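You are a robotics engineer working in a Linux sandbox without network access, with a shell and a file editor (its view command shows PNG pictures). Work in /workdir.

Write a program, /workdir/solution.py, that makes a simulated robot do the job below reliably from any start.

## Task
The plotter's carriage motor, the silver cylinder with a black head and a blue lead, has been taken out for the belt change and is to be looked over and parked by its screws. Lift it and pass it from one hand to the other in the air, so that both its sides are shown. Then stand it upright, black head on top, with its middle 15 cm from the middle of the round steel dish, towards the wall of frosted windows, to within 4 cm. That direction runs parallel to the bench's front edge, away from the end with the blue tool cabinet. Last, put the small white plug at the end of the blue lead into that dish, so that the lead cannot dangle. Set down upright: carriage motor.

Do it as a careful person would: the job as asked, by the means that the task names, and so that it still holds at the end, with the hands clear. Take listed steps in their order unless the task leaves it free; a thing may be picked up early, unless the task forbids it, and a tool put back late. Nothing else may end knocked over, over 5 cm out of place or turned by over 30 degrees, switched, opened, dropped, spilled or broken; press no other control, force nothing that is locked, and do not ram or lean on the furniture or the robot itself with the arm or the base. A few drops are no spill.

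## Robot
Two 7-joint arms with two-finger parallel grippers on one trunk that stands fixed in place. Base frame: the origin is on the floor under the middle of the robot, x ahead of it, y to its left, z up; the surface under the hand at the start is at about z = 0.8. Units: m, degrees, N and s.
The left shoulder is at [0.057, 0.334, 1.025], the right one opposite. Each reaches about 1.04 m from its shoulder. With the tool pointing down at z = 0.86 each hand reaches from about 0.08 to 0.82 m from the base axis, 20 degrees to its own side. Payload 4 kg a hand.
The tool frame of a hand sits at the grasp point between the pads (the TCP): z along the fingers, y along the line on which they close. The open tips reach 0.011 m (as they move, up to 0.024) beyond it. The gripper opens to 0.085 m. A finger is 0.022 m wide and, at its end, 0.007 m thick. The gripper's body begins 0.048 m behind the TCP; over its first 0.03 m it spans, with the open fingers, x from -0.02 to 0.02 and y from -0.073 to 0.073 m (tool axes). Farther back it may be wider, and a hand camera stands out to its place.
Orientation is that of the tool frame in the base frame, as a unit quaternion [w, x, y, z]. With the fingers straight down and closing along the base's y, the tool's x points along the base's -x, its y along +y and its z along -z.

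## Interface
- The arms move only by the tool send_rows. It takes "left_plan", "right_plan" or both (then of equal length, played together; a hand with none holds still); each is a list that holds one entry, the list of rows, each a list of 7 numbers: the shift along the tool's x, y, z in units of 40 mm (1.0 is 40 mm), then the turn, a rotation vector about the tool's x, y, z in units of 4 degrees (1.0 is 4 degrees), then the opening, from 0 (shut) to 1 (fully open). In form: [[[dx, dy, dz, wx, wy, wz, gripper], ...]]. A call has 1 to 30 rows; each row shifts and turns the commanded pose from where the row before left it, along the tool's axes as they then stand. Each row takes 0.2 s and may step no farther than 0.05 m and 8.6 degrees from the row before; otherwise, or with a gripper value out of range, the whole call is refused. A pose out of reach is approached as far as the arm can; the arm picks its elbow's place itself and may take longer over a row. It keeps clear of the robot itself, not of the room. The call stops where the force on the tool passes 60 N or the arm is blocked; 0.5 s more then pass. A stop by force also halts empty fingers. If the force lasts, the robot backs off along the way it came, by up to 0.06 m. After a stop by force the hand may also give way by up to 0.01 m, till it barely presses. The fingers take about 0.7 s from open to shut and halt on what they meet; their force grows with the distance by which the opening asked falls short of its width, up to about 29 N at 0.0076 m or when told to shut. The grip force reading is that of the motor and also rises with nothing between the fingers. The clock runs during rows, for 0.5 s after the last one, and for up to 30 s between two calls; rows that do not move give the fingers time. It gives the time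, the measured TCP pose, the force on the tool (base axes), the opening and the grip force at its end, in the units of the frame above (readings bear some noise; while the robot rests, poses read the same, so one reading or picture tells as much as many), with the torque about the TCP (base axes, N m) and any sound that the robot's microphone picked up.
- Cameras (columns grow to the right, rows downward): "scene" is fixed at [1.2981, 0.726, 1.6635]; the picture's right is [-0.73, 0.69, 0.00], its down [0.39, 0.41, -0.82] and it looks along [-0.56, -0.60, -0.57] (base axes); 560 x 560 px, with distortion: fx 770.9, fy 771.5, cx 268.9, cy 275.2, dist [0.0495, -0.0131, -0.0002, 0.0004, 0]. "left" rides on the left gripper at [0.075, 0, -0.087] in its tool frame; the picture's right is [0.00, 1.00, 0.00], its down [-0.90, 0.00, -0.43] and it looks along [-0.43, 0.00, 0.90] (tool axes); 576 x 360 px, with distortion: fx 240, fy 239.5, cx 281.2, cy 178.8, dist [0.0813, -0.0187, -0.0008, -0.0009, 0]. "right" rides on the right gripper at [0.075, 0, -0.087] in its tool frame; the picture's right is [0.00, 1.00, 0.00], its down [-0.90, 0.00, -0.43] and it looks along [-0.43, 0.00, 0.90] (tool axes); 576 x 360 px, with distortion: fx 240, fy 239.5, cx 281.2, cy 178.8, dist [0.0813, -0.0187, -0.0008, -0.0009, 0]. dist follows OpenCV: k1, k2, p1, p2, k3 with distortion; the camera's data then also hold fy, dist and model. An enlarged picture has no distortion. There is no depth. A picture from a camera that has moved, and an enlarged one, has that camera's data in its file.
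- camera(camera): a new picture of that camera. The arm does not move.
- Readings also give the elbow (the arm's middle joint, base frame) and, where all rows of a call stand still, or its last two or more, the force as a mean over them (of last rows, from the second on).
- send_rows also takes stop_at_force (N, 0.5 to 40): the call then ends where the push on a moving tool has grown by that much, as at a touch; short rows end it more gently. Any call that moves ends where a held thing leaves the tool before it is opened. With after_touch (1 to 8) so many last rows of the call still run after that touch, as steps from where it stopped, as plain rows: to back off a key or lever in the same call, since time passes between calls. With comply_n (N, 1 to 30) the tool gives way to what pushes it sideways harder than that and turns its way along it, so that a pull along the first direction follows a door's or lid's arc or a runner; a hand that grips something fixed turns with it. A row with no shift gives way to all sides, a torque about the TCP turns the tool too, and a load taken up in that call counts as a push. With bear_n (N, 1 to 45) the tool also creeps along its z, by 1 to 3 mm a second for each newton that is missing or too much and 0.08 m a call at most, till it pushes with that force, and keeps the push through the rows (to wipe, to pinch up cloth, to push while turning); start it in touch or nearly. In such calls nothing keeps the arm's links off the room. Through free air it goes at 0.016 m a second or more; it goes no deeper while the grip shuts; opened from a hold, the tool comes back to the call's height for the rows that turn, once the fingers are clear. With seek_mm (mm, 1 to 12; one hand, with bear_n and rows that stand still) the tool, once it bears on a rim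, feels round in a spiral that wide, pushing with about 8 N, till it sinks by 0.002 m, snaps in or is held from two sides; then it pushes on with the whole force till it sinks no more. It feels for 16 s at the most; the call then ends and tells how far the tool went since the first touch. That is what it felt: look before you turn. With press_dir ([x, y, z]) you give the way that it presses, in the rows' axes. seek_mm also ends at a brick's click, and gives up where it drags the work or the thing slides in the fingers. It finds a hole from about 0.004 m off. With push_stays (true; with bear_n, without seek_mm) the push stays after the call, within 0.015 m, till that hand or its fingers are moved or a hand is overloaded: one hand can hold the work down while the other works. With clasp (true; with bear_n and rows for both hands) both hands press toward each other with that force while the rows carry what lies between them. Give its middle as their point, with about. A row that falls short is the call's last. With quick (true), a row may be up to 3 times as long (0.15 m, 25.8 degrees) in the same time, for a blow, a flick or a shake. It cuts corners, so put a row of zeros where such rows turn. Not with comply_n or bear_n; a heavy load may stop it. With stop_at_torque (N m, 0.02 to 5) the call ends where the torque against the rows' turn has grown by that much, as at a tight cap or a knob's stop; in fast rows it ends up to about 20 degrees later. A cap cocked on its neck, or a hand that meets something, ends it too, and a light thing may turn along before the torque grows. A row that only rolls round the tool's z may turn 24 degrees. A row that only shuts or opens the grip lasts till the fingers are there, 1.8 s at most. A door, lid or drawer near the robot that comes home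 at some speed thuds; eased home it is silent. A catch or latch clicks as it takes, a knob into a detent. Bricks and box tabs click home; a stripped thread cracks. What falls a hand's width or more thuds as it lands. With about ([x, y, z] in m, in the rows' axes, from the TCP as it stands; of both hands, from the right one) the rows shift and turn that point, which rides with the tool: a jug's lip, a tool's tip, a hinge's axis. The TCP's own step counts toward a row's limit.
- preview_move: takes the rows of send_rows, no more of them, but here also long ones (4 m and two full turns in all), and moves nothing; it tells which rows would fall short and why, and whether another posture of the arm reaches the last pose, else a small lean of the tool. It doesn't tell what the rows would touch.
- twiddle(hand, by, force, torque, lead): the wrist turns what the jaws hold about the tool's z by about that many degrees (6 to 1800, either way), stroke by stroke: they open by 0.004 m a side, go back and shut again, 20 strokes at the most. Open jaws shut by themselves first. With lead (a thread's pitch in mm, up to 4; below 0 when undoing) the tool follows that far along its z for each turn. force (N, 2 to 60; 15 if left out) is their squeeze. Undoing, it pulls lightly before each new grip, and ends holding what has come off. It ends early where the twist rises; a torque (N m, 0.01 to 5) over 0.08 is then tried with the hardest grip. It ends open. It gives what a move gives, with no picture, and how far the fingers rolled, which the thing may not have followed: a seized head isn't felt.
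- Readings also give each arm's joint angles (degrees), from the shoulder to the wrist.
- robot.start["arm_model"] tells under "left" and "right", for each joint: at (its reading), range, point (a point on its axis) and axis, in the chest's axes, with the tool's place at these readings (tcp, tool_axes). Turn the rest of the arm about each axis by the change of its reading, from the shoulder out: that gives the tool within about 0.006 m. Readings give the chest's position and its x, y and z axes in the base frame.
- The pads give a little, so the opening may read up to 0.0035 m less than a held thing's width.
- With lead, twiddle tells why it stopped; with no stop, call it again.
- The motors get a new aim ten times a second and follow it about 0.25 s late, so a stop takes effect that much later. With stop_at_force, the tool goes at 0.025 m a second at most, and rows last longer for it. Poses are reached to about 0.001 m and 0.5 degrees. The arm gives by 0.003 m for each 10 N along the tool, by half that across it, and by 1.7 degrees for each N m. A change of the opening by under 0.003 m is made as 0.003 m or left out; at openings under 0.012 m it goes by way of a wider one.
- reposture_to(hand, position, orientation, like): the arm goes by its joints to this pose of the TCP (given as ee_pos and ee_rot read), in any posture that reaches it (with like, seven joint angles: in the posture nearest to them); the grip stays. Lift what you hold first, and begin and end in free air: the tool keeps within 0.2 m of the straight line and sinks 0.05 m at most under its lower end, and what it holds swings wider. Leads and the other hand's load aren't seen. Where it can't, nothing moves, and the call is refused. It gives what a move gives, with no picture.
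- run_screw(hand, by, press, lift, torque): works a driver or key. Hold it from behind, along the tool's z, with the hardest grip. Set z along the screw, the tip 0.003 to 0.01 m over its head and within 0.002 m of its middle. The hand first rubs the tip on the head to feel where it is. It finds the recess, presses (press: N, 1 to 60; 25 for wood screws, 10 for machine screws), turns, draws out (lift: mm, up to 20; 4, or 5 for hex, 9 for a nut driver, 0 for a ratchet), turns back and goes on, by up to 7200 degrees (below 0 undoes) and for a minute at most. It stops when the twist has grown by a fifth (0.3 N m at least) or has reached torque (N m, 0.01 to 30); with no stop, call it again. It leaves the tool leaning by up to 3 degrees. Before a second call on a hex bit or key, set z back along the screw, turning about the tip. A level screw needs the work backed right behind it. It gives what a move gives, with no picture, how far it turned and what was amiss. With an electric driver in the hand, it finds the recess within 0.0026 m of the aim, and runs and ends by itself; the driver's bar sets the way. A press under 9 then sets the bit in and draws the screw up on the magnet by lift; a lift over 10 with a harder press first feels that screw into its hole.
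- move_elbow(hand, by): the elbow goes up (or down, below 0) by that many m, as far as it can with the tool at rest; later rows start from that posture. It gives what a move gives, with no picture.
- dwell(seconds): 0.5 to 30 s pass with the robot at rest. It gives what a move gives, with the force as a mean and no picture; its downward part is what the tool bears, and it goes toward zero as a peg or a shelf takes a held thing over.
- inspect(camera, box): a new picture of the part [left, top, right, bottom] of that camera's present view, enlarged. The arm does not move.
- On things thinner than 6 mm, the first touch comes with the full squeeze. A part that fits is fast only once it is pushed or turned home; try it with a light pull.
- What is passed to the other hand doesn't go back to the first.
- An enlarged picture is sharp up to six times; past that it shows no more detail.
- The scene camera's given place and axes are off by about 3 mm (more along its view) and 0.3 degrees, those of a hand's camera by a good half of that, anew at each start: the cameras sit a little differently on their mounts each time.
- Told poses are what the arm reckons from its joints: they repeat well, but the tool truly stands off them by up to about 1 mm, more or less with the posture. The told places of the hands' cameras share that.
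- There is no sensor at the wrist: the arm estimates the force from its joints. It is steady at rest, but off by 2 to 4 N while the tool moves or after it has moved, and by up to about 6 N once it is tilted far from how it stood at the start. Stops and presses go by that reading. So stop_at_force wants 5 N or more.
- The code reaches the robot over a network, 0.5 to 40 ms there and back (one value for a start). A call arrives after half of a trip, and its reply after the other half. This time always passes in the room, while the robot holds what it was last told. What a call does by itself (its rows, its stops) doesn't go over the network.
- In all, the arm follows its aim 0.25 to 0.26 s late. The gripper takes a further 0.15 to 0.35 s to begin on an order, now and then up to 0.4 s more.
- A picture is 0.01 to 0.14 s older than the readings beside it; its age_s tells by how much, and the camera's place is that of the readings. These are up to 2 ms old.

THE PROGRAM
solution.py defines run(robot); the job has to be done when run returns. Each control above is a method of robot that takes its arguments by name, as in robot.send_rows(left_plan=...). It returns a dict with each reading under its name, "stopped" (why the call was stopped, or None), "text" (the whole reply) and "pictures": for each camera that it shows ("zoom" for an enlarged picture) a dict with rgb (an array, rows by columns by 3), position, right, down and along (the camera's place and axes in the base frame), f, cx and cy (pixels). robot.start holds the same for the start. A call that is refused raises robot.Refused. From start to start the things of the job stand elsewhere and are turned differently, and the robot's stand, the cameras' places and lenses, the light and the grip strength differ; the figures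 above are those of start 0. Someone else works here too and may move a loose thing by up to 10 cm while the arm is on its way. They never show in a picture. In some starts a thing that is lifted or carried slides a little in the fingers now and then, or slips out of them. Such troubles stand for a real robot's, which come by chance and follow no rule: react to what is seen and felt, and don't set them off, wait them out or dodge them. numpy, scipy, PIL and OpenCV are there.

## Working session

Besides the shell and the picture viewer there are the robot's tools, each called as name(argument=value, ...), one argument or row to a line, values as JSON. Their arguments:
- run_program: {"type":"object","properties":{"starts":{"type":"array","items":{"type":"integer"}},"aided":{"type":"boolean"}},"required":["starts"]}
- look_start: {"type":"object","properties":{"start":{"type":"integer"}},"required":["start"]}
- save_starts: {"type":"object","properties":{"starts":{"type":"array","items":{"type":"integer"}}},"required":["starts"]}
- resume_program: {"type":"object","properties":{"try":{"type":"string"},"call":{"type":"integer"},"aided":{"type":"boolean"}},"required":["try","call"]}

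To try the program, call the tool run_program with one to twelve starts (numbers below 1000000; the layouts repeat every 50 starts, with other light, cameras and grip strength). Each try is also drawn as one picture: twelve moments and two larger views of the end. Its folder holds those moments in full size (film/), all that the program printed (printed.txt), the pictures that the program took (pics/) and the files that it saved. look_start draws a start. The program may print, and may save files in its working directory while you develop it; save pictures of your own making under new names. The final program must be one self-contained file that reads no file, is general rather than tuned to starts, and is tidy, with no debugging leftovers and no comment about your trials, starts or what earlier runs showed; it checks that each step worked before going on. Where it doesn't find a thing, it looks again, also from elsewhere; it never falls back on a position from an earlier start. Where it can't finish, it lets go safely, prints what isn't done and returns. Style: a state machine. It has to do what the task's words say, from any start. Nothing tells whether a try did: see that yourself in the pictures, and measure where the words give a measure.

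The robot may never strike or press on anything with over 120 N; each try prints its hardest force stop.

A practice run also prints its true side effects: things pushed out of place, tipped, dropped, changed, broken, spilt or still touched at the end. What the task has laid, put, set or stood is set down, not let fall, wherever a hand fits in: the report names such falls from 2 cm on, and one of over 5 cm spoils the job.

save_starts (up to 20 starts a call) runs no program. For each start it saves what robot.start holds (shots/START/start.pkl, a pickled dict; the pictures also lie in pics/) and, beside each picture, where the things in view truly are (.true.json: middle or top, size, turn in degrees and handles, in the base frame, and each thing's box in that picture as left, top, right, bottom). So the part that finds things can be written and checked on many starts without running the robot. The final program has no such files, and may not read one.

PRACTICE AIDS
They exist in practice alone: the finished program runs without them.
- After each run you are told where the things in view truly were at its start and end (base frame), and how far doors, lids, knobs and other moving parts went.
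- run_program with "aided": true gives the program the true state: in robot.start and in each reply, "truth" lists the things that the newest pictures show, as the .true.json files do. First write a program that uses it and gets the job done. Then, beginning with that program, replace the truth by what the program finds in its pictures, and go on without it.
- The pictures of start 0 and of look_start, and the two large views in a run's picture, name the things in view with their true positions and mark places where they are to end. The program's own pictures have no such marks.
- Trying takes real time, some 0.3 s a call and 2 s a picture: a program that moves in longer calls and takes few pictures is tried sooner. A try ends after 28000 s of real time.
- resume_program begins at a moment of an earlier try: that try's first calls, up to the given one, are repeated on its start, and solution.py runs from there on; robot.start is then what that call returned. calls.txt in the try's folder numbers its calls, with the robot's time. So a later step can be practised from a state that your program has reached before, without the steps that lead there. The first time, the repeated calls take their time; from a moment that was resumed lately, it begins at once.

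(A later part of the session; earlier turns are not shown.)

run_program(
  starts=[0,1,4,7,9,15],
  aided=true,
)

```text
start 0: the program ran to its end; ended at 55 s after 44 calls; force stops 0; side effects: none; picture: runs/007_start0/film.png
truly, at the start (base frame, m): carriage motor middle [0.737, 0.006, 0.859], turned 117.0 degrees; service bench top [0.67, 0.02, 0.8], turned -90.0 degrees; motor lead plug middle [0.936, -0.045, 0.806], turned -63.0 degrees; steel parts dish middle [0.53, -0.13, 0.813], turned -90.0 degrees; sponge middle [0.685, 0.3, 0.816]; cover screw middle [0.52, -0.133, 0.807], turned -135.0 degrees; cover screw middle [0.54, -0.149, 0.807], turned 100.0 degrees; cover screw middle [0.539, -0.108, 0.807], turned -130.0 degrees; tension spring middle [0.696, 0.0, 0.912], turned 117.0 degrees; motor pulley middle [0.754, 0.003, 0.92], turned to 0.0 degrees (shut 0.0, open 360.0); star screwdriver middle [0.484, -0.4, 0.813], turned -90.0 degrees; volts dial middle [0.844, 0.305, 0.861], turned to 0.0 degrees (shut 0.0, open 240.0); foam swab middle [0.645, -0.292, 0.806], turned -87.0 degrees; tester power switch middle [0.839, 0.361, 0.855], turned to -12.0 degrees (shut -12.0, open 12.0); middle bench drawer middle [0.51, 0.02, 0.691], slid to 0.0 (shut 0.0, open 0.33); motor tester middle [0.865, 0.3, 0.829], turned -90.0 degrees
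truly, at the end (base frame, m): carriage motor middle [0.566, 0.044, 0.859], turned 129.0 degrees; service bench top [0.67, 0.02, 0.8], turned -90.0 degrees; motor lead plug middle [0.772, -0.036, 0.806], turned -87.0 degrees; steel parts dish middle [0.53, -0.13, 0.813], turned -90.0 degrees; right mount screw middle [0.567, 0.055, 0.908], turned 129.0 degrees; tension spring middle [0.528, 0.03, 0.912], turned 129.0 degrees; motor pulley middle [0.583, 0.046, 0.92], turned to -0.0 degrees (shut 0.0, open 360.0); rear mount screw middle [0.568, 0.015, 0.908], turned 129.0 degrees; motor lead middle [0.661, -0.012, 0.821]; middle bench drawer middle [0.51, 0.02, 0.691], slid to 0.0 (shut 0.0, open 0.33); sponge middle [0.685, 0.3, 0.816]; cover screw middle [0.539, -0.108, 0.807], turned -130.0 degrees; cover screw middle [0.52, -0.133, 0.807], turned -135.0 degrees; cover screw middle [0.54, -0.149, 0.807], turned 100.0 degrees; star screwdriver middle [0.484, -0.4, 0.813], turned -90.0 degrees; volts dial middle [0.844, 0.305, 0.861], turned to 0.0 degrees (shut 0.0, open 240.0)
truly, parts that move: motor pulley turns from 0 (shut) to 360 (open) degrees: 0 at the start, 0 to 0 on the way, -0 at the end; volts dial turns from 0 (shut) to 240 (open) degrees: 0 at the start, 0 to 0 on the way, 0 at the end; tester power switch turns from -12 (shut) to 12 (open) degrees: -12 at the start, -12 to -12 on the way, -12 at the end; middle bench drawer slides from 0 (shut) to 330 (open) mm: 0 at the start, 0 to 0 on the way, 0 at the end
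w 0.0852 g 0 Fz 0.6 P [0.936, -0.045, 0.806] D [0.53, -0.13]
back 0.05 t=20.3 M [0.737, 0.006, 0.859] 117.0 0 inhand [16. 15. 39.] w 0.0852 g 0 Fz -1.3 P [0.936, -0.045, 0.806] D [0.53, -0.13]
back 0.00 t=21.8 M [0.737, 0.006, 0.859] 117.0 0 inhand [ 15.  14. -10.] w 0.0852 g 0 Fz -0.5 P [0.936, -0.045, 0.806] D [0.53, -0.13]
shut t=24.1 M [0.737, 0.006, 0.859] 117.0 0 inhand [15. 14. -9.] w 0.0476 g 27 Fz -0.3 P [0.936, -0.045, 0.806] D [0.53, -0.13]
carry t=25.8 M [0.737, 0.006, 0.899] 116.0 0 inhand [15. 15. -9.] w 0.0476 g 28 Fz -6.1 P [0.937, -0.045, 0.806] D [0.53, -0.13]
carry t=27.8 M [0.738, 0.006, 0.959] 117.0 0 inhand [15. 15. -9.] w 0.0476 g 28 Fz -6.1 P [0.918, -0.047, 0.807] D [0.53, -0.13]
carry t=30.4 M [0.651, 0.024, 0.957] 123.0 0 inhand [14. 14. -9.] w 0.0476 g 28 Fz -4.6 P [0.844, -0.045, 0.807] D [0.53, -0.13]
carry t=32.9 M [0.566, 0.045, 0.953] 129.0 1 inhand [12. 14. -9.] w 0.0476 g 28 Fz -5.6 P [0.768, -0.033, 0.807] D [0.53, -0.13]
carry t=34.9 M [0.566, 0.044, 1.004] 130.0 1 inhand [12. 14. -8.] w 0.0476 g 28 Fz -6.9 P [0.735, -0.028, 0.81] D [0.53, -0.13]
carry t=37.2 M [0.566, 0.045, 0.934] 129.0 0 inhand [12. 14. -9.] w 0.0476 g 28 Fz -3.4 P [0.743, -0.025, 0.806] D [0.53, -0.13]
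carry t=39.4 M [0.616, 0.095, 0.933] 129.0 1 inhand [12. 14. -9.] w 0.0476 g 28 Fz -5.4 P [0.768, -0.031, 0.807] D [0.53, -0.13]
carry t=41.5 M [0.566, 0.043, 0.935] 129.0 1 inhand [12. 15. -8.] w 0.0476 g 28 Fz -4.7 P [0.768, -0.035, 0.806] D [0.53, -0.13]
carry t=43.7 M [0.616, 0.045, 0.974] 129.0 1 inhand [12. 15. -9.] w 0.0476 g 28 Fz -6.0 P [0.769, -0.035, 0.807] D [0.53, -0.13]
carry t=45.9 M [0.565, 0.044, 0.933] 129.0 1 inhand [11. 15. -9.] w 0.0476 g 28 Fz -3.5 P [0.768, -0.035, 0.806] D [0.53, -0.13]
carry t=47.8 M [0.566, 0.043, 0.873] 129.0 0 inhand [11. 15. -9.] w 0.0476 g 28 Fz -4.3 P [0.772, -0.035, 0.806] D [0.53, -0.13]
end t=47.8 M [0.566, 0.043, 0.873] 129.0 0 inhand [11. 15. -9.] w 0.0476 g 28 Fz -4.3 P [0.772, -0.035, 0.806] D [0.53, -0.13]
stopped in row 6 (left hand): the force on the tool changed by as much as was asked; the commanded pose now lies on the row's line, as far along as the tool got
down t=49.7 M [0.566, 0.044, 0.859] 129.0 0 inhand [12. 15. -9.] w 0.0476 g 28 Fz -1.5 P [0.772, -0.036, 0.806] D [0.53, -0.13]
open t=52.3 M [0.566, 0.044, 0.859] 129.0 0 inhand [12. 14. -8.] w 0.0852 g 0 Fz 1.6 P [0.772, -0.036, 0.806] D [0.53, -0.13]
fin t=54.6 M [0.566, 0.044, 0.859] 129.0 0 P [0.772, -0.036, 0.806] D [0.53, -0.13]

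start 1: the program ran to its end; ended at 52 s after 44 calls; force stops 0; side effects: none; picture: runs/007_start1/film.png
truly, at the start (base frame, m): carriage motor middle [0.751, -0.034, 0.859], turned -42.0 degrees; service bench top [0.72, 0.02, 0.8], turned -90.0 degrees; motor lead plug middle [0.547, -0.06, 0.806], turned 138.0 degrees; steel parts dish middle [0.58, -0.13, 0.813], turned -90.0 degrees; cover screw middle [0.57, -0.133, 0.807], turned -135.0 degrees; cover screw middle [0.59, -0.149, 0.807], turned 100.0 degrees; star screwdriver middle [0.534, -0.4, 0.813], turned -90.0 degrees; cover screw middle [0.589, -0.108, 0.807], turned -130.0 degrees; foam swab middle [0.695, -0.292, 0.806], turned -87.0 degrees; left mount screw middle [0.714, -0.028, 0.908], turned -42.0 degrees; motor pulley middle [0.734, -0.038, 0.92], turned to -0.0 degrees (shut 0.0, open 360.0); right mount screw middle [0.752, -0.045, 0.908], turned -42.0 degrees; felt oiler middle [0.678, -0.455, 0.807], turned -87.0 degrees; motor lead middle [0.642, 0.014, 0.803]; rear mount screw middle [0.744, -0.006, 0.908], turned -42.0 degrees; right bench drawer middle [0.559, -0.401, 0.691], slid to 0.0 (shut 0.0, open 0.33)
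truly, at the end (base frame, m): carriage motor middle [0.649, 0.065, 0.859], turned -19.0 degrees; service bench top [0.72, 0.02, 0.8], turned -90.0 degrees; motor lead plug middle [0.554, -0.038, 0.806], turned -174.0 degrees; steel parts dish middle [0.603, -0.107, 0.813], turned -99.0 degrees; cover screw middle [0.593, -0.108, 0.807], turned -144.0 degrees; cover screw middle [0.616, -0.086, 0.807], turned -139.0 degrees; left mount screw middle [0.612, 0.056, 0.908], turned -19.0 degrees; cover screw middle [0.61, -0.127, 0.807], turned 90.0 degrees; motor pulley middle [0.635, 0.054, 0.92], turned to 0.0 degrees (shut 0.0, open 360.0); motor lead middle [0.558, 0.071, 0.803]; right mount screw middle [0.654, 0.055, 0.908], turned -19.0 degrees; rear mount screw middle [0.632, 0.088, 0.908], turned -19.0 degrees; tension spring middle [0.674, 0.096, 0.912], turned -19.0 degrees; middle bench drawer middle [0.56, 0.02, 0.691], slid to 0.0 (shut 0.0, open 0.33); foam swab middle [0.695, -0.292, 0.806], turned -87.0 degrees; star screwdriver middle [0.534, -0.4, 0.813], turned -90.0 degrees
truly, parts that move: motor pulley turns from 0 (shut) to 360 (open) degrees: -0 at the start, -0 to -0 on the way, 0 at the end; right bench drawer slides from 0 (shut) to 330 (open) mm: 0 at the start, 0 to 0 on the way, 0 at the end; middle bench drawer slides from 0 (shut) to 330 (open) mm: 0 at the start, 0 to 0 on the way, 0 at the end; volts dial turns from 0 (shut) to 240 (open) degrees: 0 at the start, 0 to 0 on the way, 0 at the end
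] D [0.58, -0.13]
back 0.05 t=18.1 M [0.751, -0.034, 0.859] -42.0 0 inhand [23.  4. 68.] w 0.0853 g 0 Fz -4.9 P [0.547, -0.06, 0.806] D [0.58, -0.13]
back 0.00 t=19.6 M [0.751, -0.034, 0.859] -42.0 0 inhand [22.  6. 17.] w 0.0853 g 0 Fz -6.1 P [0.547, -0.06, 0.806] D [0.603, -0.107]
shut t=21.7 M [0.751, -0.034, 0.859] -41.0 0 inhand [23.  6. 17.] w 0.0477 g 36 Fz -6.0 P [0.547, -0.06, 0.806] D [0.603, -0.107]
carry t=23.5 M [0.752, -0.034, 0.899] -42.0 0 inhand [23.  5. 18.] w 0.0477 g 36 Fz -12.1 P [0.547, -0.06, 0.806] D [0.603, -0.107]
carry t=25.5 M [0.751, -0.034, 0.958] -41.0 0 inhand [22.  6. 17.] w 0.0477 g 36 Fz -12.5 P [0.547, -0.06, 0.807] D [0.603, -0.107]
carry t=27.6 M [0.7, 0.016, 0.957] -31.0 0 inhand [22.  5. 17.] w 0.0477 g 36 Fz -10.5 P [0.542, -0.056, 0.808] D [0.603, -0.107]
carry t=29.8 M [0.649, 0.065, 0.957] -19.0 0 inhand [23.  5. 18.] w 0.0477 g 36 Fz -10.8 P [0.536, -0.055, 0.808] D [0.603, -0.107]
carry t=31.8 M [0.649, 0.065, 1.007] -20.0 0 inhand [23.  5. 18.] w 0.0477 g 36 Fz -11.1 P [0.532, -0.056, 0.809] D [0.603, -0.107]
carry t=34.0 M [0.649, 0.065, 0.936] -20.0 0 inhand [22.  5. 18.] w 0.0477 g 36 Fz -11.0 P [0.531, -0.054, 0.806] D [0.603, -0.107]
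carry t=36.1 M [0.699, 0.115, 0.936] -19.0 0 inhand [23.  5. 18.] w 0.0477 g 36 Fz -12.1 P [0.541, -0.026, 0.807] D [0.603, -0.107]
carry t=38.3 M [0.649, 0.064, 0.937] -19.0 0 inhand [22.  5. 17.] w 0.0477 g 36 Fz -11.2 P [0.54, -0.033, 0.806] D [0.603, -0.107]
carry t=40.5 M [0.699, 0.064, 0.976] -20.0 0 inhand [22.  5. 18.] w 0.0477 g 36 Fz -10.7 P [0.542, -0.034, 0.806] D [0.603, -0.107]
carry t=42.8 M [0.649, 0.065, 0.936] -20.0 0 inhand [22.  5. 18.] w 0.0477 g 36 Fz -11.3 P [0.542, -0.037, 0.806] D [0.603, -0.107]
carry t=44.8 M [0.649, 0.064, 0.876] -19.0 0 inhand [22.  5. 17.] w 0.0477 g 35 Fz -11.8 P [0.549, -0.038, 0.808] D [0.603, -0.107]
end t=44.8 M [0.649, 0.064, 0.876] -19.0 0 inhand [22.  5. 17.] w 0.0477 g 35 Fz -11.8 P [0.549, -0.038, 0.808] D [0.603, -0.107]
stopped in row 7 (right hand): the force on the tool changed by as much as was asked; the commanded pose now lies on the row's line, as far along as the tool got
down t=46.8 M [0.649, 0.065, 0.859] -19.0 0 inhand [23.  5. 18.] w 0.0477 g 36 Fz -8.8 P [0.554, -0.038, 0.806] D [0.603, -0.107]
open t=49.4 M [0.649, 0.065, 0.859] -19.0 0 inhand [22.  5. 18.] w 0.0848 g 0 Fz -4.6 P [0.554, -0.038, 0.806] D [0.603, -0.107]
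fin t=51.6 M [0.649, 0.065, 0.859] -19.0 0 P [0.554, -0.038, 0.806] D [0.603, -0.107]

start 4: the program ran to its end; ended at 52 s after 44 calls; force stops 0; side effects: none; picture: runs/007_start4/film.png
truly, at the start (base frame, m): carriage motor middle [0.62, 0.01, 0.859], turned -88.0 degrees; service bench top [0.67, 0.02, 0.8], turned -90.0 degrees; motor lead plug middle [0.46, 0.139, 0.806], turned 92.0 degrees; steel parts dish middle [0.53, -0.13, 0.813], turned -90.0 degrees; left mount screw middle [0.598, 0.041, 0.908], turned -88.0 degrees; motor pulley middle [0.605, 0.019, 0.92], turned to -0.0 degrees (shut 0.0, open 360.0); motor lead middle [0.579, 0.122, 0.803]; rear mount screw middle [0.636, 0.034, 0.908], turned -88.0 degrees; right mount screw middle [0.613, 0.001, 0.908], turned -88.0 degrees; sponge middle [0.685, 0.3, 0.816]; cover screw middle [0.52, -0.133, 0.807], turned -135.0 degrees; cover screw middle [0.54, -0.149, 0.807], turned 100.0 degrees; tension spring middle [0.659, -0.002, 0.912], turned -88.0 degrees; cover screw middle [0.539, -0.108, 0.807], turned -130.0 degrees; star screwdriver middle [0.484, -0.4, 0.813], turned -90.0 degrees; foam swab middle [0.645, -0.292, 0.806], turned -87.0 degrees
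truly, at the end (base frame, m): carriage motor middle [0.602, 0.054, 0.859], turned -59.0 degrees; service bench top [0.67, 0.02, 0.8], turned -90.0 degrees; motor lead plug middle [0.437, 0.137, 0.806], turned 102.0 degrees; steel parts dish middle [0.53, -0.13, 0.813], turned -90.0 degrees; cover screw middle [0.539, -0.108, 0.807], turned -130.0 degrees; cover screw middle [0.52, -0.133, 0.807], turned -135.0 degrees; right mount screw middle [0.6, 0.043, 0.908], turned -59.0 degrees; motor pulley middle [0.585, 0.055, 0.92], turned to 0.0 degrees (shut 0.0, open 360.0); left mount screw middle [0.568, 0.071, 0.908], turned -59.0 degrees; cover screw middle [0.54, -0.149, 0.807], turned 100.0 degrees; rear mount screw middle [0.604, 0.083, 0.908], turned -59.0 degrees; tension spring middle [0.642, 0.062, 0.912], turned -59.0 degrees; middle bench drawer middle [0.51, 0.02, 0.691], slid to 0.0 (shut 0.0, open 0.33); motor lead middle [0.549, 0.144, 0.803]; foam swab middle [0.645, -0.292, 0.806], turned -87.0 degrees; star screwdriver middle [0.484, -0.4, 0.813], turned -90.0 degrees
truly, parts that move: motor pulley turns from 0 (shut) to 360 (open) degrees: -0 at the start, -0 to -0 on the way, 0 at the end; middle bench drawer slides from 0 (shut) to 330 (open) mm: 0 at the start, 0 to 0 on the way, 0 at the end; volts dial turns from 0 (shut) to 240 (open) degrees: 0 at the start, 0 to 0 on the way, 0 at the end
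9] -88.0 0 inhand [ 21.  16. 100.] w 0.0851 g 0 Fz -1.4 P [0.46, 0.139, 0.806] D [0.53, -0.13]
back 0.05 t=19.8 M [0.62, 0.01, 0.859] -88.0 0 inhand [21. 16. 60.] w 0.0851 g 0 Fz -2.0 P [0.46, 0.139, 0.806] D [0.53, -0.13]
back 0.00 t=21.3 M [0.62, 0.01, 0.859] -88.0 0 inhand [21. 14. 10.] w 0.0851 g 0 Fz -2.5 P [0.46, 0.139, 0.806] D [0.53, -0.13]
shut t=23.3 M [0.62, 0.011, 0.859] -88.0 0 inhand [21. 14. 11.] w 0.0475 g 40 Fz -2.7 P [0.46, 0.139, 0.806] D [0.53, -0.13]
carry t=25.1 M [0.62, 0.011, 0.899] -88.0 0 inhand [21. 14. 11.] w 0.0475 g 39 Fz -9.8 P [0.46, 0.139, 0.806] D [0.53, -0.13]
carry t=27.0 M [0.619, 0.011, 0.959] -88.0 0 inhand [20. 14. 11.] w 0.0475 g 40 Fz -8.1 P [0.46, 0.139, 0.807] D [0.53, -0.13]
carry t=28.7 M [0.611, 0.032, 0.957] -74.0 0 inhand [21. 13. 11.] w 0.0475 g 40 Fz -7.0 P [0.46, 0.141, 0.808] D [0.53, -0.13]
carry t=30.4 M [0.601, 0.053, 0.957] -59.0 0 inhand [21. 14. 11.] w 0.0475 g 40 Fz -7.2 P [0.44, 0.143, 0.808] D [0.53, -0.13]
carry t=32.3 M [0.601, 0.054, 1.007] -60.0 0 inhand [20. 14. 10.] w 0.0475 g 40 Fz -7.7 P [0.436, 0.145, 0.81] D [0.53, -0.13]
carry t=34.4 M [0.601, 0.054, 0.936] -60.0 0 inhand [21. 14. 11.] w 0.0475 g 40 Fz -6.3 P [0.435, 0.146, 0.808] D [0.53, -0.13]
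carry t=36.5 M [0.651, 0.104, 0.937] -60.0 0 inhand [21. 14. 11.] w 0.0475 g 40 Fz -8.0 P [0.436, 0.147, 0.808] D [0.53, -0.13]
carry t=38.6 M [0.601, 0.054, 0.937] -59.0 0 inhand [21. 14. 11.] w 0.0475 g 39 Fz -6.8 P [0.433, 0.147, 0.808] D [0.53, -0.13]
carry t=40.8 M [0.651, 0.054, 0.977] -59.0 0 inhand [20. 14. 11.] w 0.0475 g 40 Fz -8.5 P [0.442, 0.145, 0.809] D [0.53, -0.13]
carry t=43.0 M [0.601, 0.053, 0.936] -59.0 0 inhand [21. 14. 10.] w 0.0475 g 40 Fz -7.0 P [0.438, 0.146, 0.808] D [0.53, -0.13]
carry t=44.9 M [0.601, 0.054, 0.877] -59.0 0 inhand [21. 14. 11.] w 0.0475 g 40 Fz -7.9 P [0.437, 0.14, 0.808] D [0.53, -0.13]
end t=44.9 M [0.601, 0.054, 0.877] -59.0 0 inhand [21. 14. 11.] w 0.0475 g 40 Fz -7.9 P [0.437, 0.14, 0.808] D [0.53, -0.13]
stopped in row 8 (right hand): the force on the tool changed by as much as was asked; the commanded pose now lies on the row's line, as far along as the tool got
down t=47.0 M [0.602, 0.054, 0.859] -59.0 0 inhand [21. 14. 11.] w 0.0475 g 40 Fz -6.7 P [0.437, 0.137, 0.806] D [0.53, -0.13]
open t=49.5 M [0.602, 0.054, 0.859] -59.0 0 inhand [21. 14. 11.] w 0.0851 g 0 Fz -2.6 P [0.437, 0.137, 0.806] D [0.53, -0.13]
fin t=51.6 M [0.602, 0.054, 0.859] -59.0 0 P [0.437, 0.137, 0.806] D [0.53, -0.13]

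start 7: the program ran to its end; ended at 52 s after 44 calls; force stops 0; side effects: none; picture: runs/007_start7/film.png
truly, at the start (base frame, m): carriage motor middle [0.768, 0.019, 0.859], turned -139.0 degrees; service bench top [0.72, 0.02, 0.8], turned -90.0 degrees; motor lead plug middle [0.769, 0.225, 0.806], turned 41.0 degrees; steel parts dish middle [0.58, -0.13, 0.813], turned -90.0 degrees; cover screw middle [0.57, -0.133, 0.807], turned -135.0 degrees; cover screw middle [0.589, -0.108, 0.807], turned -130.0 degrees; cover screw middle [0.59, -0.149, 0.807], turned 100.0 degrees; star screwdriver middle [0.534, -0.4, 0.813], turned -90.0 degrees; tension spring middle [0.783, -0.019, 0.912], turned -139.0 degrees; motor pulley middle [0.766, 0.037, 0.92], turned to -0.0 degrees (shut 0.0, open 360.0); foam swab middle [0.695, -0.292, 0.806], turned -87.0 degrees; left mount screw middle [0.779, 0.056, 0.908], turned -139.0 degrees; rear mount screw middle [0.797, 0.022, 0.908], turned -139.0 degrees; middle bench drawer middle [0.56, 0.02, 0.691], slid to 0.0 (shut 0.0, open 0.33); sponge middle [0.735, 0.3, 0.816]
truly, at the end (base frame, m): carriage motor middle [0.63, 0.028, 0.859], turned -160.0 degrees; service bench top [0.72, 0.02, 0.8], turned -90.0 degrees; motor lead plug middle [0.755, 0.222, 0.806], turned -5.0 degrees; steel parts dish middle [0.58, -0.13, 0.813], turned -90.0 degrees; right mount screw middle [0.62, 0.032, 0.908], turned -160.0 degrees; motor pulley middle [0.634, 0.045, 0.92], turned to -0.0 degrees (shut 0.0, open 360.0); left mount screw middle [0.653, 0.058, 0.908], turned -160.0 degrees; rear mount screw middle [0.658, 0.021, 0.908], turned -160.0 degrees; tension spring middle [0.63, -0.013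, 0.912], turned -160.0 degrees; motor lead middle [0.735, 0.099, 0.803]; middle bench drawer middle [0.56, 0.02, 0.691], slid to 0.0 (shut 0.0, open 0.33); sponge middle [0.735, 0.3, 0.816]; cover screw middle [0.589, -0.108, 0.807], turned -130.0 degrees; cover screw middle [0.57, -0.133, 0.807], turned -135.0 degrees; cover screw middle [0.59, -0.149, 0.807], turned 100.0 degrees; volts dial middle [0.894, 0.305, 0.861], turned to 0.0 degrees (shut 0.0, open 240.0)
truly, parts that move: motor pulley turns from 0 (shut) to 360 (open) degrees: -0 at the start, -0 to -0 on the way, -0 at the end; middle bench drawer slides from 0 (shut) to 330 (open) mm: 0 at the start, 0 to 0 on the way, 0 at the end; volts dial turns from 0 (shut) to 240 (open) degrees: 0 at the start, 0 to 0 on the way, 0 at the end
[ 21.  15. 100.] w 0.0853 g 0 Fz 1.2 P [0.769, 0.225, 0.806] D [0.58, -0.13]
back 0.05 t=18.5 M [0.768, 0.019, 0.859] -139.0 0 inhand [22. 15. 60.] w 0.0853 g 0 Fz 1.1 P [0.769, 0.225, 0.806] D [0.58, -0.13]
back 0.00 t=20.1 M [0.768, 0.019, 0.859] -139.0 0 inhand [21. 15. 10.] w 0.0853 g 0 Fz 1.4 P [0.769, 0.225, 0.806] D [0.58, -0.13]
shut t=22.1 M [0.769, 0.02, 0.859] -139.0 0 inhand [21. 14. 11.] w 0.0476 g 36 Fz 0.9 P [0.769, 0.225, 0.806] D [0.58, -0.13]
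carry t=23.8 M [0.77, 0.02, 0.899] -139.0 0 inhand [21. 14. 11.] w 0.0476 g 36 Fz -6.6 P [0.769, 0.225, 0.806] D [0.58, -0.13]
carry t=26.0 M [0.769, 0.02, 0.958] -139.0 0 inhand [20. 15. 10.] w 0.0476 g 35 Fz -6.7 P [0.77, 0.225, 0.807] D [0.58, -0.13]
carry t=28.1 M [0.699, 0.024, 0.958] -150.0 0 inhand [21. 14. 11.] w 0.0476 g 36 Fz -5.6 P [0.768, 0.225, 0.808] D [0.58, -0.13]
carry t=30.2 M [0.629, 0.028, 0.957] -160.0 0 inhand [21. 15. 11.] w 0.0476 g 35 Fz -6.5 P [0.764, 0.221, 0.808] D [0.58, -0.13]
carry t=32.2 M [0.631, 0.028, 1.007] -160.0 0 inhand [21. 14. 11.] w 0.0476 g 36 Fz -5.4 P [0.759, 0.208, 0.81] D [0.58, -0.13]
carry t=34.3 M [0.629, 0.028, 0.936] -161.0 0 inhand [20. 15. 11.] w 0.0476 g 35 Fz -3.3 P [0.759, 0.205, 0.808] D [0.58, -0.13]
carry t=36.4 M [0.679, 0.079, 0.937] -160.0 0 inhand [21. 14. 10.] w 0.0476 g 36 Fz -4.8 P [0.761, 0.233, 0.808] D [0.58, -0.13]
carry t=38.5 M [0.629, 0.028, 0.937] -160.0 0 inhand [21. 15. 10.] w 0.0476 g 36 Fz -4.9 P [0.759, 0.23, 0.808] D [0.58, -0.13]
carry t=40.7 M [0.68, 0.029, 0.977] -160.0 0 inhand [20. 14. 10.] w 0.0476 g 36 Fz -5.3 P [0.762, 0.224, 0.809] D [0.58, -0.13]
carry t=42.8 M [0.629, 0.028, 0.936] -160.0 0 inhand [21. 15. 11.] w 0.0476 g 36 Fz -4.5 P [0.762, 0.222, 0.808] D [0.58, -0.13]
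carry t=44.9 M [0.629, 0.028, 0.877] -160.0 0 inhand [21. 14. 10.] w 0.0476 g 35 Fz -4.6 P [0.756, 0.222, 0.806] D [0.58, -0.13]
end t=44.9 M [0.629, 0.028, 0.877] -160.0 0 inhand [21. 14. 10.] w 0.0476 g 35 Fz -4.6 P [0.756, 0.222, 0.806] D [0.58, -0.13]
stopped in row 7 (left hand): the force on the tool changed by as much as was asked; the commanded pose now lies on the row's line, as far along as the tool got
down t=46.9 M [0.63, 0.028, 0.859] -160.0 0 inhand [21. 14. 11.] w 0.0476 g 35 Fz -2.1 P [0.755, 0.222, 0.806] D [0.58, -0.13]
open t=49.4 M [0.63, 0.028, 0.859] -160.0 0 inhand [21. 14. 11.] w 0.0847 g 0 Fz 0.1 P [0.755, 0.222, 0.806] D [0.58, -0.13]
fin t=51.5 M [0.63, 0.028, 0.859] -160.0 0 P [0.755, 0.222, 0.806] D [0.58, -0.13]

start 9: the program ran to its end; ended at 54 s after 44 calls; force stops 0; side effects: none; picture: runs/007_start9/film.png
truly, at the start (base frame, m): carriage motor middle [0.783, -0.129, 0.859], turned 10.0 degrees; service bench top [0.72, -0.03, 0.8], turned -90.0 degrees; motor lead plug middle [0.678, -0.306, 0.806], turned -170.0 degrees; steel parts dish middle [0.58, -0.18, 0.813], turned -90.0 degrees; cover screw middle [0.57, -0.183, 0.807], turned -135.0 degrees; cover screw middle [0.59, -0.199, 0.807], turned 100.0 degrees; star screwdriver middle [0.534, -0.45, 0.813], turned -90.0 degrees; cover screw middle [0.589, -0.158, 0.807], turned -130.0 degrees; foam swab middle [0.695, -0.342, 0.806], turned -87.0 degrees; motor lead middle [0.678, -0.185, 0.803]; left mount screw middle [0.756, -0.155, 0.908], turned 10.0 degrees; motor pulley middle [0.776, -0.145, 0.92], turned to -0.0 degrees (shut 0.0, open 360.0); rear mount screw middle [0.757, -0.117, 0.908], turned 10.0 degrees; felt oiler middle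 [0.678, -0.505, 0.807], turned -87.0 degrees; right mount screw middle [0.793, -0.135, 0.908], turned 10.0 degrees; right bench drawer middle [0.559, -0.451, 0.691], slid to 0.0 (shut 0.0, open 0.33)
truly, at the end (base frame, m): carriage motor middle [0.633, 0.022, 0.859], turned 40.0 degrees; service bench top [0.72, -0.03, 0.8], turned -90.0 degrees; motor lead plug middle [0.65, -0.167, 0.806], turned -141.0 degrees; steel parts dish middle [0.58, -0.18, 0.813], turned -90.0 degrees; motor lead middle [0.579, -0.072, 0.803]; left mount screw middle [0.622, -0.014, 0.908], turned 40.0 degrees; cover screw middle [0.589, -0.158, 0.807], turned -130.0 degrees; cover screw middle [0.57, -0.183, 0.807], turned -135.0 degrees; rear mount screw middle [0.604, 0.019, 0.908], turned 40.0 degrees; motor pulley middle [0.635, 0.005, 0.92], turned to -0.0 degrees (shut 0.0, open 360.0); cover screw middle [0.59, -0.199, 0.807], turned 100.0 degrees; right mount screw middle [0.644, 0.022, 0.908], turned 40.0 degrees; tension spring middle [0.618, 0.06, 0.912], turned 40.0 degrees; middle bench drawer middle [0.56, -0.03, 0.691], slid to 0.0 (shut 0.0, open 0.33); foam swab middle [0.695, -0.342, 0.806], turned -87.0 degrees; star screwdriver middle [0.534, -0.45, 0.813], turned -90.0 degrees
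truly, parts that move: motor pulley turns from 0 (shut) to 360 (open) degrees: -0 at the start, -0 to -0 on the way, -0 at the end; right bench drawer slides from 0 (shut) to 330 (open) mm: 0 at the start, 0 to 0 on the way, 0 at the end; middle bench drawer slides from 0 (shut) to 330 (open) mm: 0 at the start, 0 to 0 on the way, 0 at the end; volts dial turns from 0 (shut) to 240 (open) degrees: 0 at the start, 0 to 0 on the way, 0 at the end
78, -0.306, 0.806] D [0.58, -0.18]
back 0.05 t=19.6 M [0.783, -0.129, 0.859] 10.0 0 inhand [ 23. -12.  64.] w 0.0852 g 0 Fz -0.6 P [0.678, -0.306, 0.806] D [0.58, -0.18]
back 0.00 t=21.1 M [0.783, -0.129, 0.859] 10.0 0 inhand [ 22. -13.  13.] w 0.0852 g 0 Fz 0.9 P [0.678, -0.306, 0.806] D [0.58, -0.18]
shut t=23.0 M [0.784, -0.13, 0.859] 10.0 0 inhand [ 22. -12.  14.] w 0.0472 g 34 Fz -0.2 P [0.678, -0.306, 0.806] D [0.58, -0.18]
carry t=24.7 M [0.783, -0.13, 0.899] 10.0 0 inhand [ 22. -12.  13.] w 0.0472 g 34 Fz -5.7 P [0.678, -0.306, 0.806] D [0.58, -0.18]
carry t=26.6 M [0.784, -0.129, 0.959] 10.0 0 inhand [ 22. -12.  13.] w 0.0472 g 35 Fz -8.4 P [0.677, -0.306, 0.807] D [0.58, -0.18]
carry t=29.4 M [0.709, -0.053, 0.957] 25.0 0 inhand [ 21. -12.  14.] w 0.0472 g 34 Fz -7.7 P [0.665, -0.264, 0.808] D [0.58, -0.18]
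carry t=32.1 M [0.633, 0.022, 0.957] 40.0 0 inhand [ 21. -12.  13.] w 0.0472 g 35 Fz -5.5 P [0.645, -0.201, 0.808] D [0.58, -0.18]
carry t=34.0 M [0.633, 0.022, 1.006] 40.0 0 inhand [ 21. -12.  13.] w 0.0472 g 34 Fz -5.9 P [0.64, -0.182, 0.809] D [0.58, -0.18]
carry t=36.2 M [0.633, 0.021, 0.937] 40.0 0 inhand [ 22. -12.  13.] w 0.0472 g 34 Fz -7.0 P [0.639, -0.18, 0.808] D [0.58, -0.18]
carry t=38.5 M [0.683, 0.073, 0.937] 40.0 0 inhand [ 22. -12.  13.] w 0.0472 g 34 Fz -4.0 P [0.638, -0.168, 0.808] D [0.58, -0.18]
carry t=40.6 M [0.633, 0.022, 0.937] 40.0 0 inhand [ 21. -12.  13.] w 0.0472 g 35 Fz -5.4 P [0.639, -0.17, 0.808] D [0.58, -0.18]
carry t=42.8 M [0.683, 0.022, 0.976] 40.0 0 inhand [ 21. -12.  13.] w 0.0472 g 35 Fz -5.7 P [0.64, -0.171, 0.807] D [0.58, -0.18]
carry t=45.0 M [0.632, 0.022, 0.936] 40.0 0 inhand [ 21. -12.  13.] w 0.0472 g 35 Fz -6.7 P [0.639, -0.172, 0.807] D [0.58, -0.18]
carry t=47.0 M [0.634, 0.023, 0.877] 40.0 0 inhand [ 21. -12.  13.] w 0.0472 g 35 Fz -4.5 P [0.645, -0.17, 0.808] D [0.58, -0.18]
end t=47.0 M [0.634, 0.023, 0.877] 40.0 0 inhand [ 21. -12.  13.] w 0.0472 g 35 Fz -4.5 P [0.646, -0.17, 0.808] D [0.58, -0.18]
stopped in row 7 (right hand): the force on the tool changed by as much as was asked; the commanded pose now lies on the row's line, as far along as the tool got
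down t=49.0 M [0.633, 0.022, 0.859] 40.0 0 inhand [ 21. -12.  13.] w 0.0472 g 34 Fz -2.7 P [0.65, -0.167, 0.806] D [0.58, -0.18]
open t=51.5 M [0.633, 0.022, 0.859] 40.0 0 inhand [ 21. -12.  13.] w 0.0852 g 0 Fz 0.7 P [0.65, -0.167, 0.806] D [0.58, -0.18]
fin t=53.7 M [0.633, 0.022, 0.859] 40.0 0 P [0.65, -0.167, 0.806] D [0.58, -0.18]

start 15: the program ran to its end; ended at 50 s after 44 calls; force stops 0; side effects: none; picture: runs/007_start15/film.png
truly, at the start (base frame, m): carriage motor middle [0.631, 0.028, 0.859], turned -125.0 degrees; service bench top [0.67, 0.02, 0.8], turned -90.0 degrees; motor lead plug middle [0.583, 0.228, 0.806], turned 55.0 degrees; steel parts dish middle [0.53, -0.13, 0.813], turned -90.0 degrees; left mount screw middle [0.633, 0.066, 0.908], turned -125.0 degrees; motor pulley middle [0.625, 0.044, 0.92], turned to -0.0 degrees (shut 0.0, open 360.0); cover screw middle [0.54, -0.149, 0.807], turned 100.0 degrees; cover screw middle [0.52, -0.133, 0.807], turned -135.0 degrees; cover screw middle [0.539, -0.108, 0.807], turned -130.0 degrees; right mount screw middle [0.621, 0.026, 0.908], turned -125.0 degrees; rear mount screw middle [0.659, 0.038, 0.908], turned -125.0 degrees; tension spring middle [0.655, -0.006, 0.912], turned -125.0 degrees; foam swab middle [0.645, -0.292, 0.806], turned -87.0 degrees; star screwdriver middle [0.484, -0.4, 0.813], turned -90.0 degrees; sponge middle [0.685, 0.3, 0.816]; motor lead middle [0.668, 0.142, 0.803]
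truly, at the end (base frame, m): carriage motor middle [0.596, 0.042, 0.859], turned -102.0 degrees; service bench top [0.67, 0.02, 0.8], turned -90.0 degrees; motor lead plug middle [0.562, 0.253, 0.806], turned 38.0 degrees; steel parts dish middle [0.53, -0.13, 0.813], turned -90.0 degrees; cover screw middle [0.539, -0.108, 0.807], turned -130.0 degrees; right mount screw middle [0.587, 0.036, 0.908], turned -102.0 degrees; cover screw middle [0.52, -0.133, 0.807], turned -135.0 degrees; motor pulley middle [0.584, 0.055, 0.92], turned to 0.0 degrees (shut 0.0, open 360.0); cover screw middle [0.54, -0.149, 0.807], turned 100.0 degrees; left mount screw middle [0.583, 0.078, 0.908], turned -102.0 degrees; tension spring middle [0.631, 0.021, 0.912], turned -102.0 degrees; rear mount screw middle [0.617, 0.062, 0.908], turned -102.0 degrees; motor lead middle [0.626, 0.153, 0.803]; foam swab middle [0.645, -0.292, 0.806], turned -87.0 degrees; star screwdriver middle [0.484, -0.4, 0.813], turned -90.0 degrees; dusting brush middle [0.845, -0.172, 0.804], turned -82.0 degrees
truly, parts that move: motor pulley turns from 0 (shut) to 360 (open) degrees: -0 at the start, -0 to -0 on the way, 0 at the end; volts dial turns from 0 (shut) to 240 (open) degrees: 0 at the start, 0 to 0 on the way, 0 at the end
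 88.] w 0.0851 g 0 Fz 2.9 P [0.583, 0.228, 0.806] D [0.53, -0.13]
back 0.05 t=17.2 M [0.631, 0.028, 0.859] -125.0 0 inhand [18. 18. 48.] w 0.0851 g 0 Fz 1.6 P [0.583, 0.228, 0.806] D [0.53, -0.13]
back 0.00 t=18.8 M [0.631, 0.028, 0.859] -125.0 0 inhand [18. 18. -1.] w 0.0851 g 0 Fz 1.7 P [0.583, 0.228, 0.806] D [0.53, -0.13]
shut t=21.1 M [0.631, 0.028, 0.859] -125.0 0 inhand [17. 18. -1.] w 0.0475 g 26 Fz 1.7 P [0.583, 0.228, 0.806] D [0.53, -0.13]
carry t=22.9 M [0.631, 0.029, 0.898] -125.0 0 inhand [17. 18. -1.] w 0.0475 g 27 Fz -4.8 P [0.583, 0.228, 0.806] D [0.53, -0.13]
carry t=25.0 M [0.632, 0.028, 0.959] -125.0 0 inhand [17. 18. -1.] w 0.0475 g 27 Fz -4.2 P [0.583, 0.228, 0.807] D [0.53, -0.13]
carry t=26.8 M [0.614, 0.035, 0.957] -113.0 0 inhand [17. 18. -0.] w 0.0475 g 27 Fz -3.5 P [0.583, 0.23, 0.808] D [0.53, -0.13]
carry t=28.6 M [0.596, 0.042, 0.957] -100.0 0 inhand [17. 17. -1.] w 0.0475 g 27 Fz -4.3 P [0.575, 0.243, 0.808] D [0.53, -0.13]
carry t=30.6 M [0.595, 0.042, 1.003] -102.0 1 inhand [14. 17. -0.] w 0.0471 g 26 Fz -4.4 P [0.573, 0.247, 0.809] D [0.53, -0.13]
carry t=32.7 M [0.595, 0.042, 0.933] -102.0 1 inhand [14. 17. -0.] w 0.0471 g 26 Fz -4.5 P [0.573, 0.247, 0.808] D [0.53, -0.13]
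carry t=34.9 M [0.645, 0.092, 0.934] -102.0 0 inhand [14. 17. -0.] w 0.0471 g 27 Fz -4.7 P [0.564, 0.257, 0.808] D [0.53, -0.13]
carry t=37.1 M [0.596, 0.042, 0.934] -102.0 1 inhand [14. 18. -1.] w 0.0471 g 27 Fz -4.0 P [0.562, 0.261, 0.808] D [0.53, -0.13]
carry t=39.2 M [0.645, 0.041, 0.973] -102.0 0 inhand [13. 17. -0.] w 0.0471 g 26 Fz -4.6 P [0.567, 0.257, 0.808] D [0.53, -0.13]
carry t=41.4 M [0.596, 0.042, 0.932] -102.0 1 inhand [13. 17.  0.] w 0.0471 g 26 Fz -4.0 P [0.568, 0.256, 0.808] D [0.53, -0.13]
carry t=43.4 M [0.596, 0.042, 0.874] -102.0 0 inhand [14. 17. -0.] w 0.0471 g 26 Fz -3.2 P [0.563, 0.253, 0.806] D [0.53, -0.13]
end t=43.4 M [0.596, 0.042, 0.874] -102.0 0 inhand [14. 17. -0.] w 0.0471 g 26 Fz -3.2 P [0.563, 0.253, 0.806] D [0.53, -0.13]
stopped in row 7 (right hand): the force on the tool changed by as much as was asked; the commanded pose now lies on the row's line, as far along as the tool got
down t=45.3 M [0.596, 0.042, 0.859] -102.0 0 inhand [14. 17. -1.] w 0.0471 g 26 Fz -1.9 P [0.562, 0.253, 0.806] D [0.53, -0.13]
open t=47.7 M [0.596, 0.042, 0.859] -102.0 0 inhand [14. 18. -0.] w 0.0851 g 0 Fz 1.3 P [0.562, 0.253, 0.806] D [0.53, -0.13]
fin t=50.1 M [0.596, 0.042, 0.859] -102.0 0 P [0.562, 0.253, 0.806] D [0.53, -0.13]
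```

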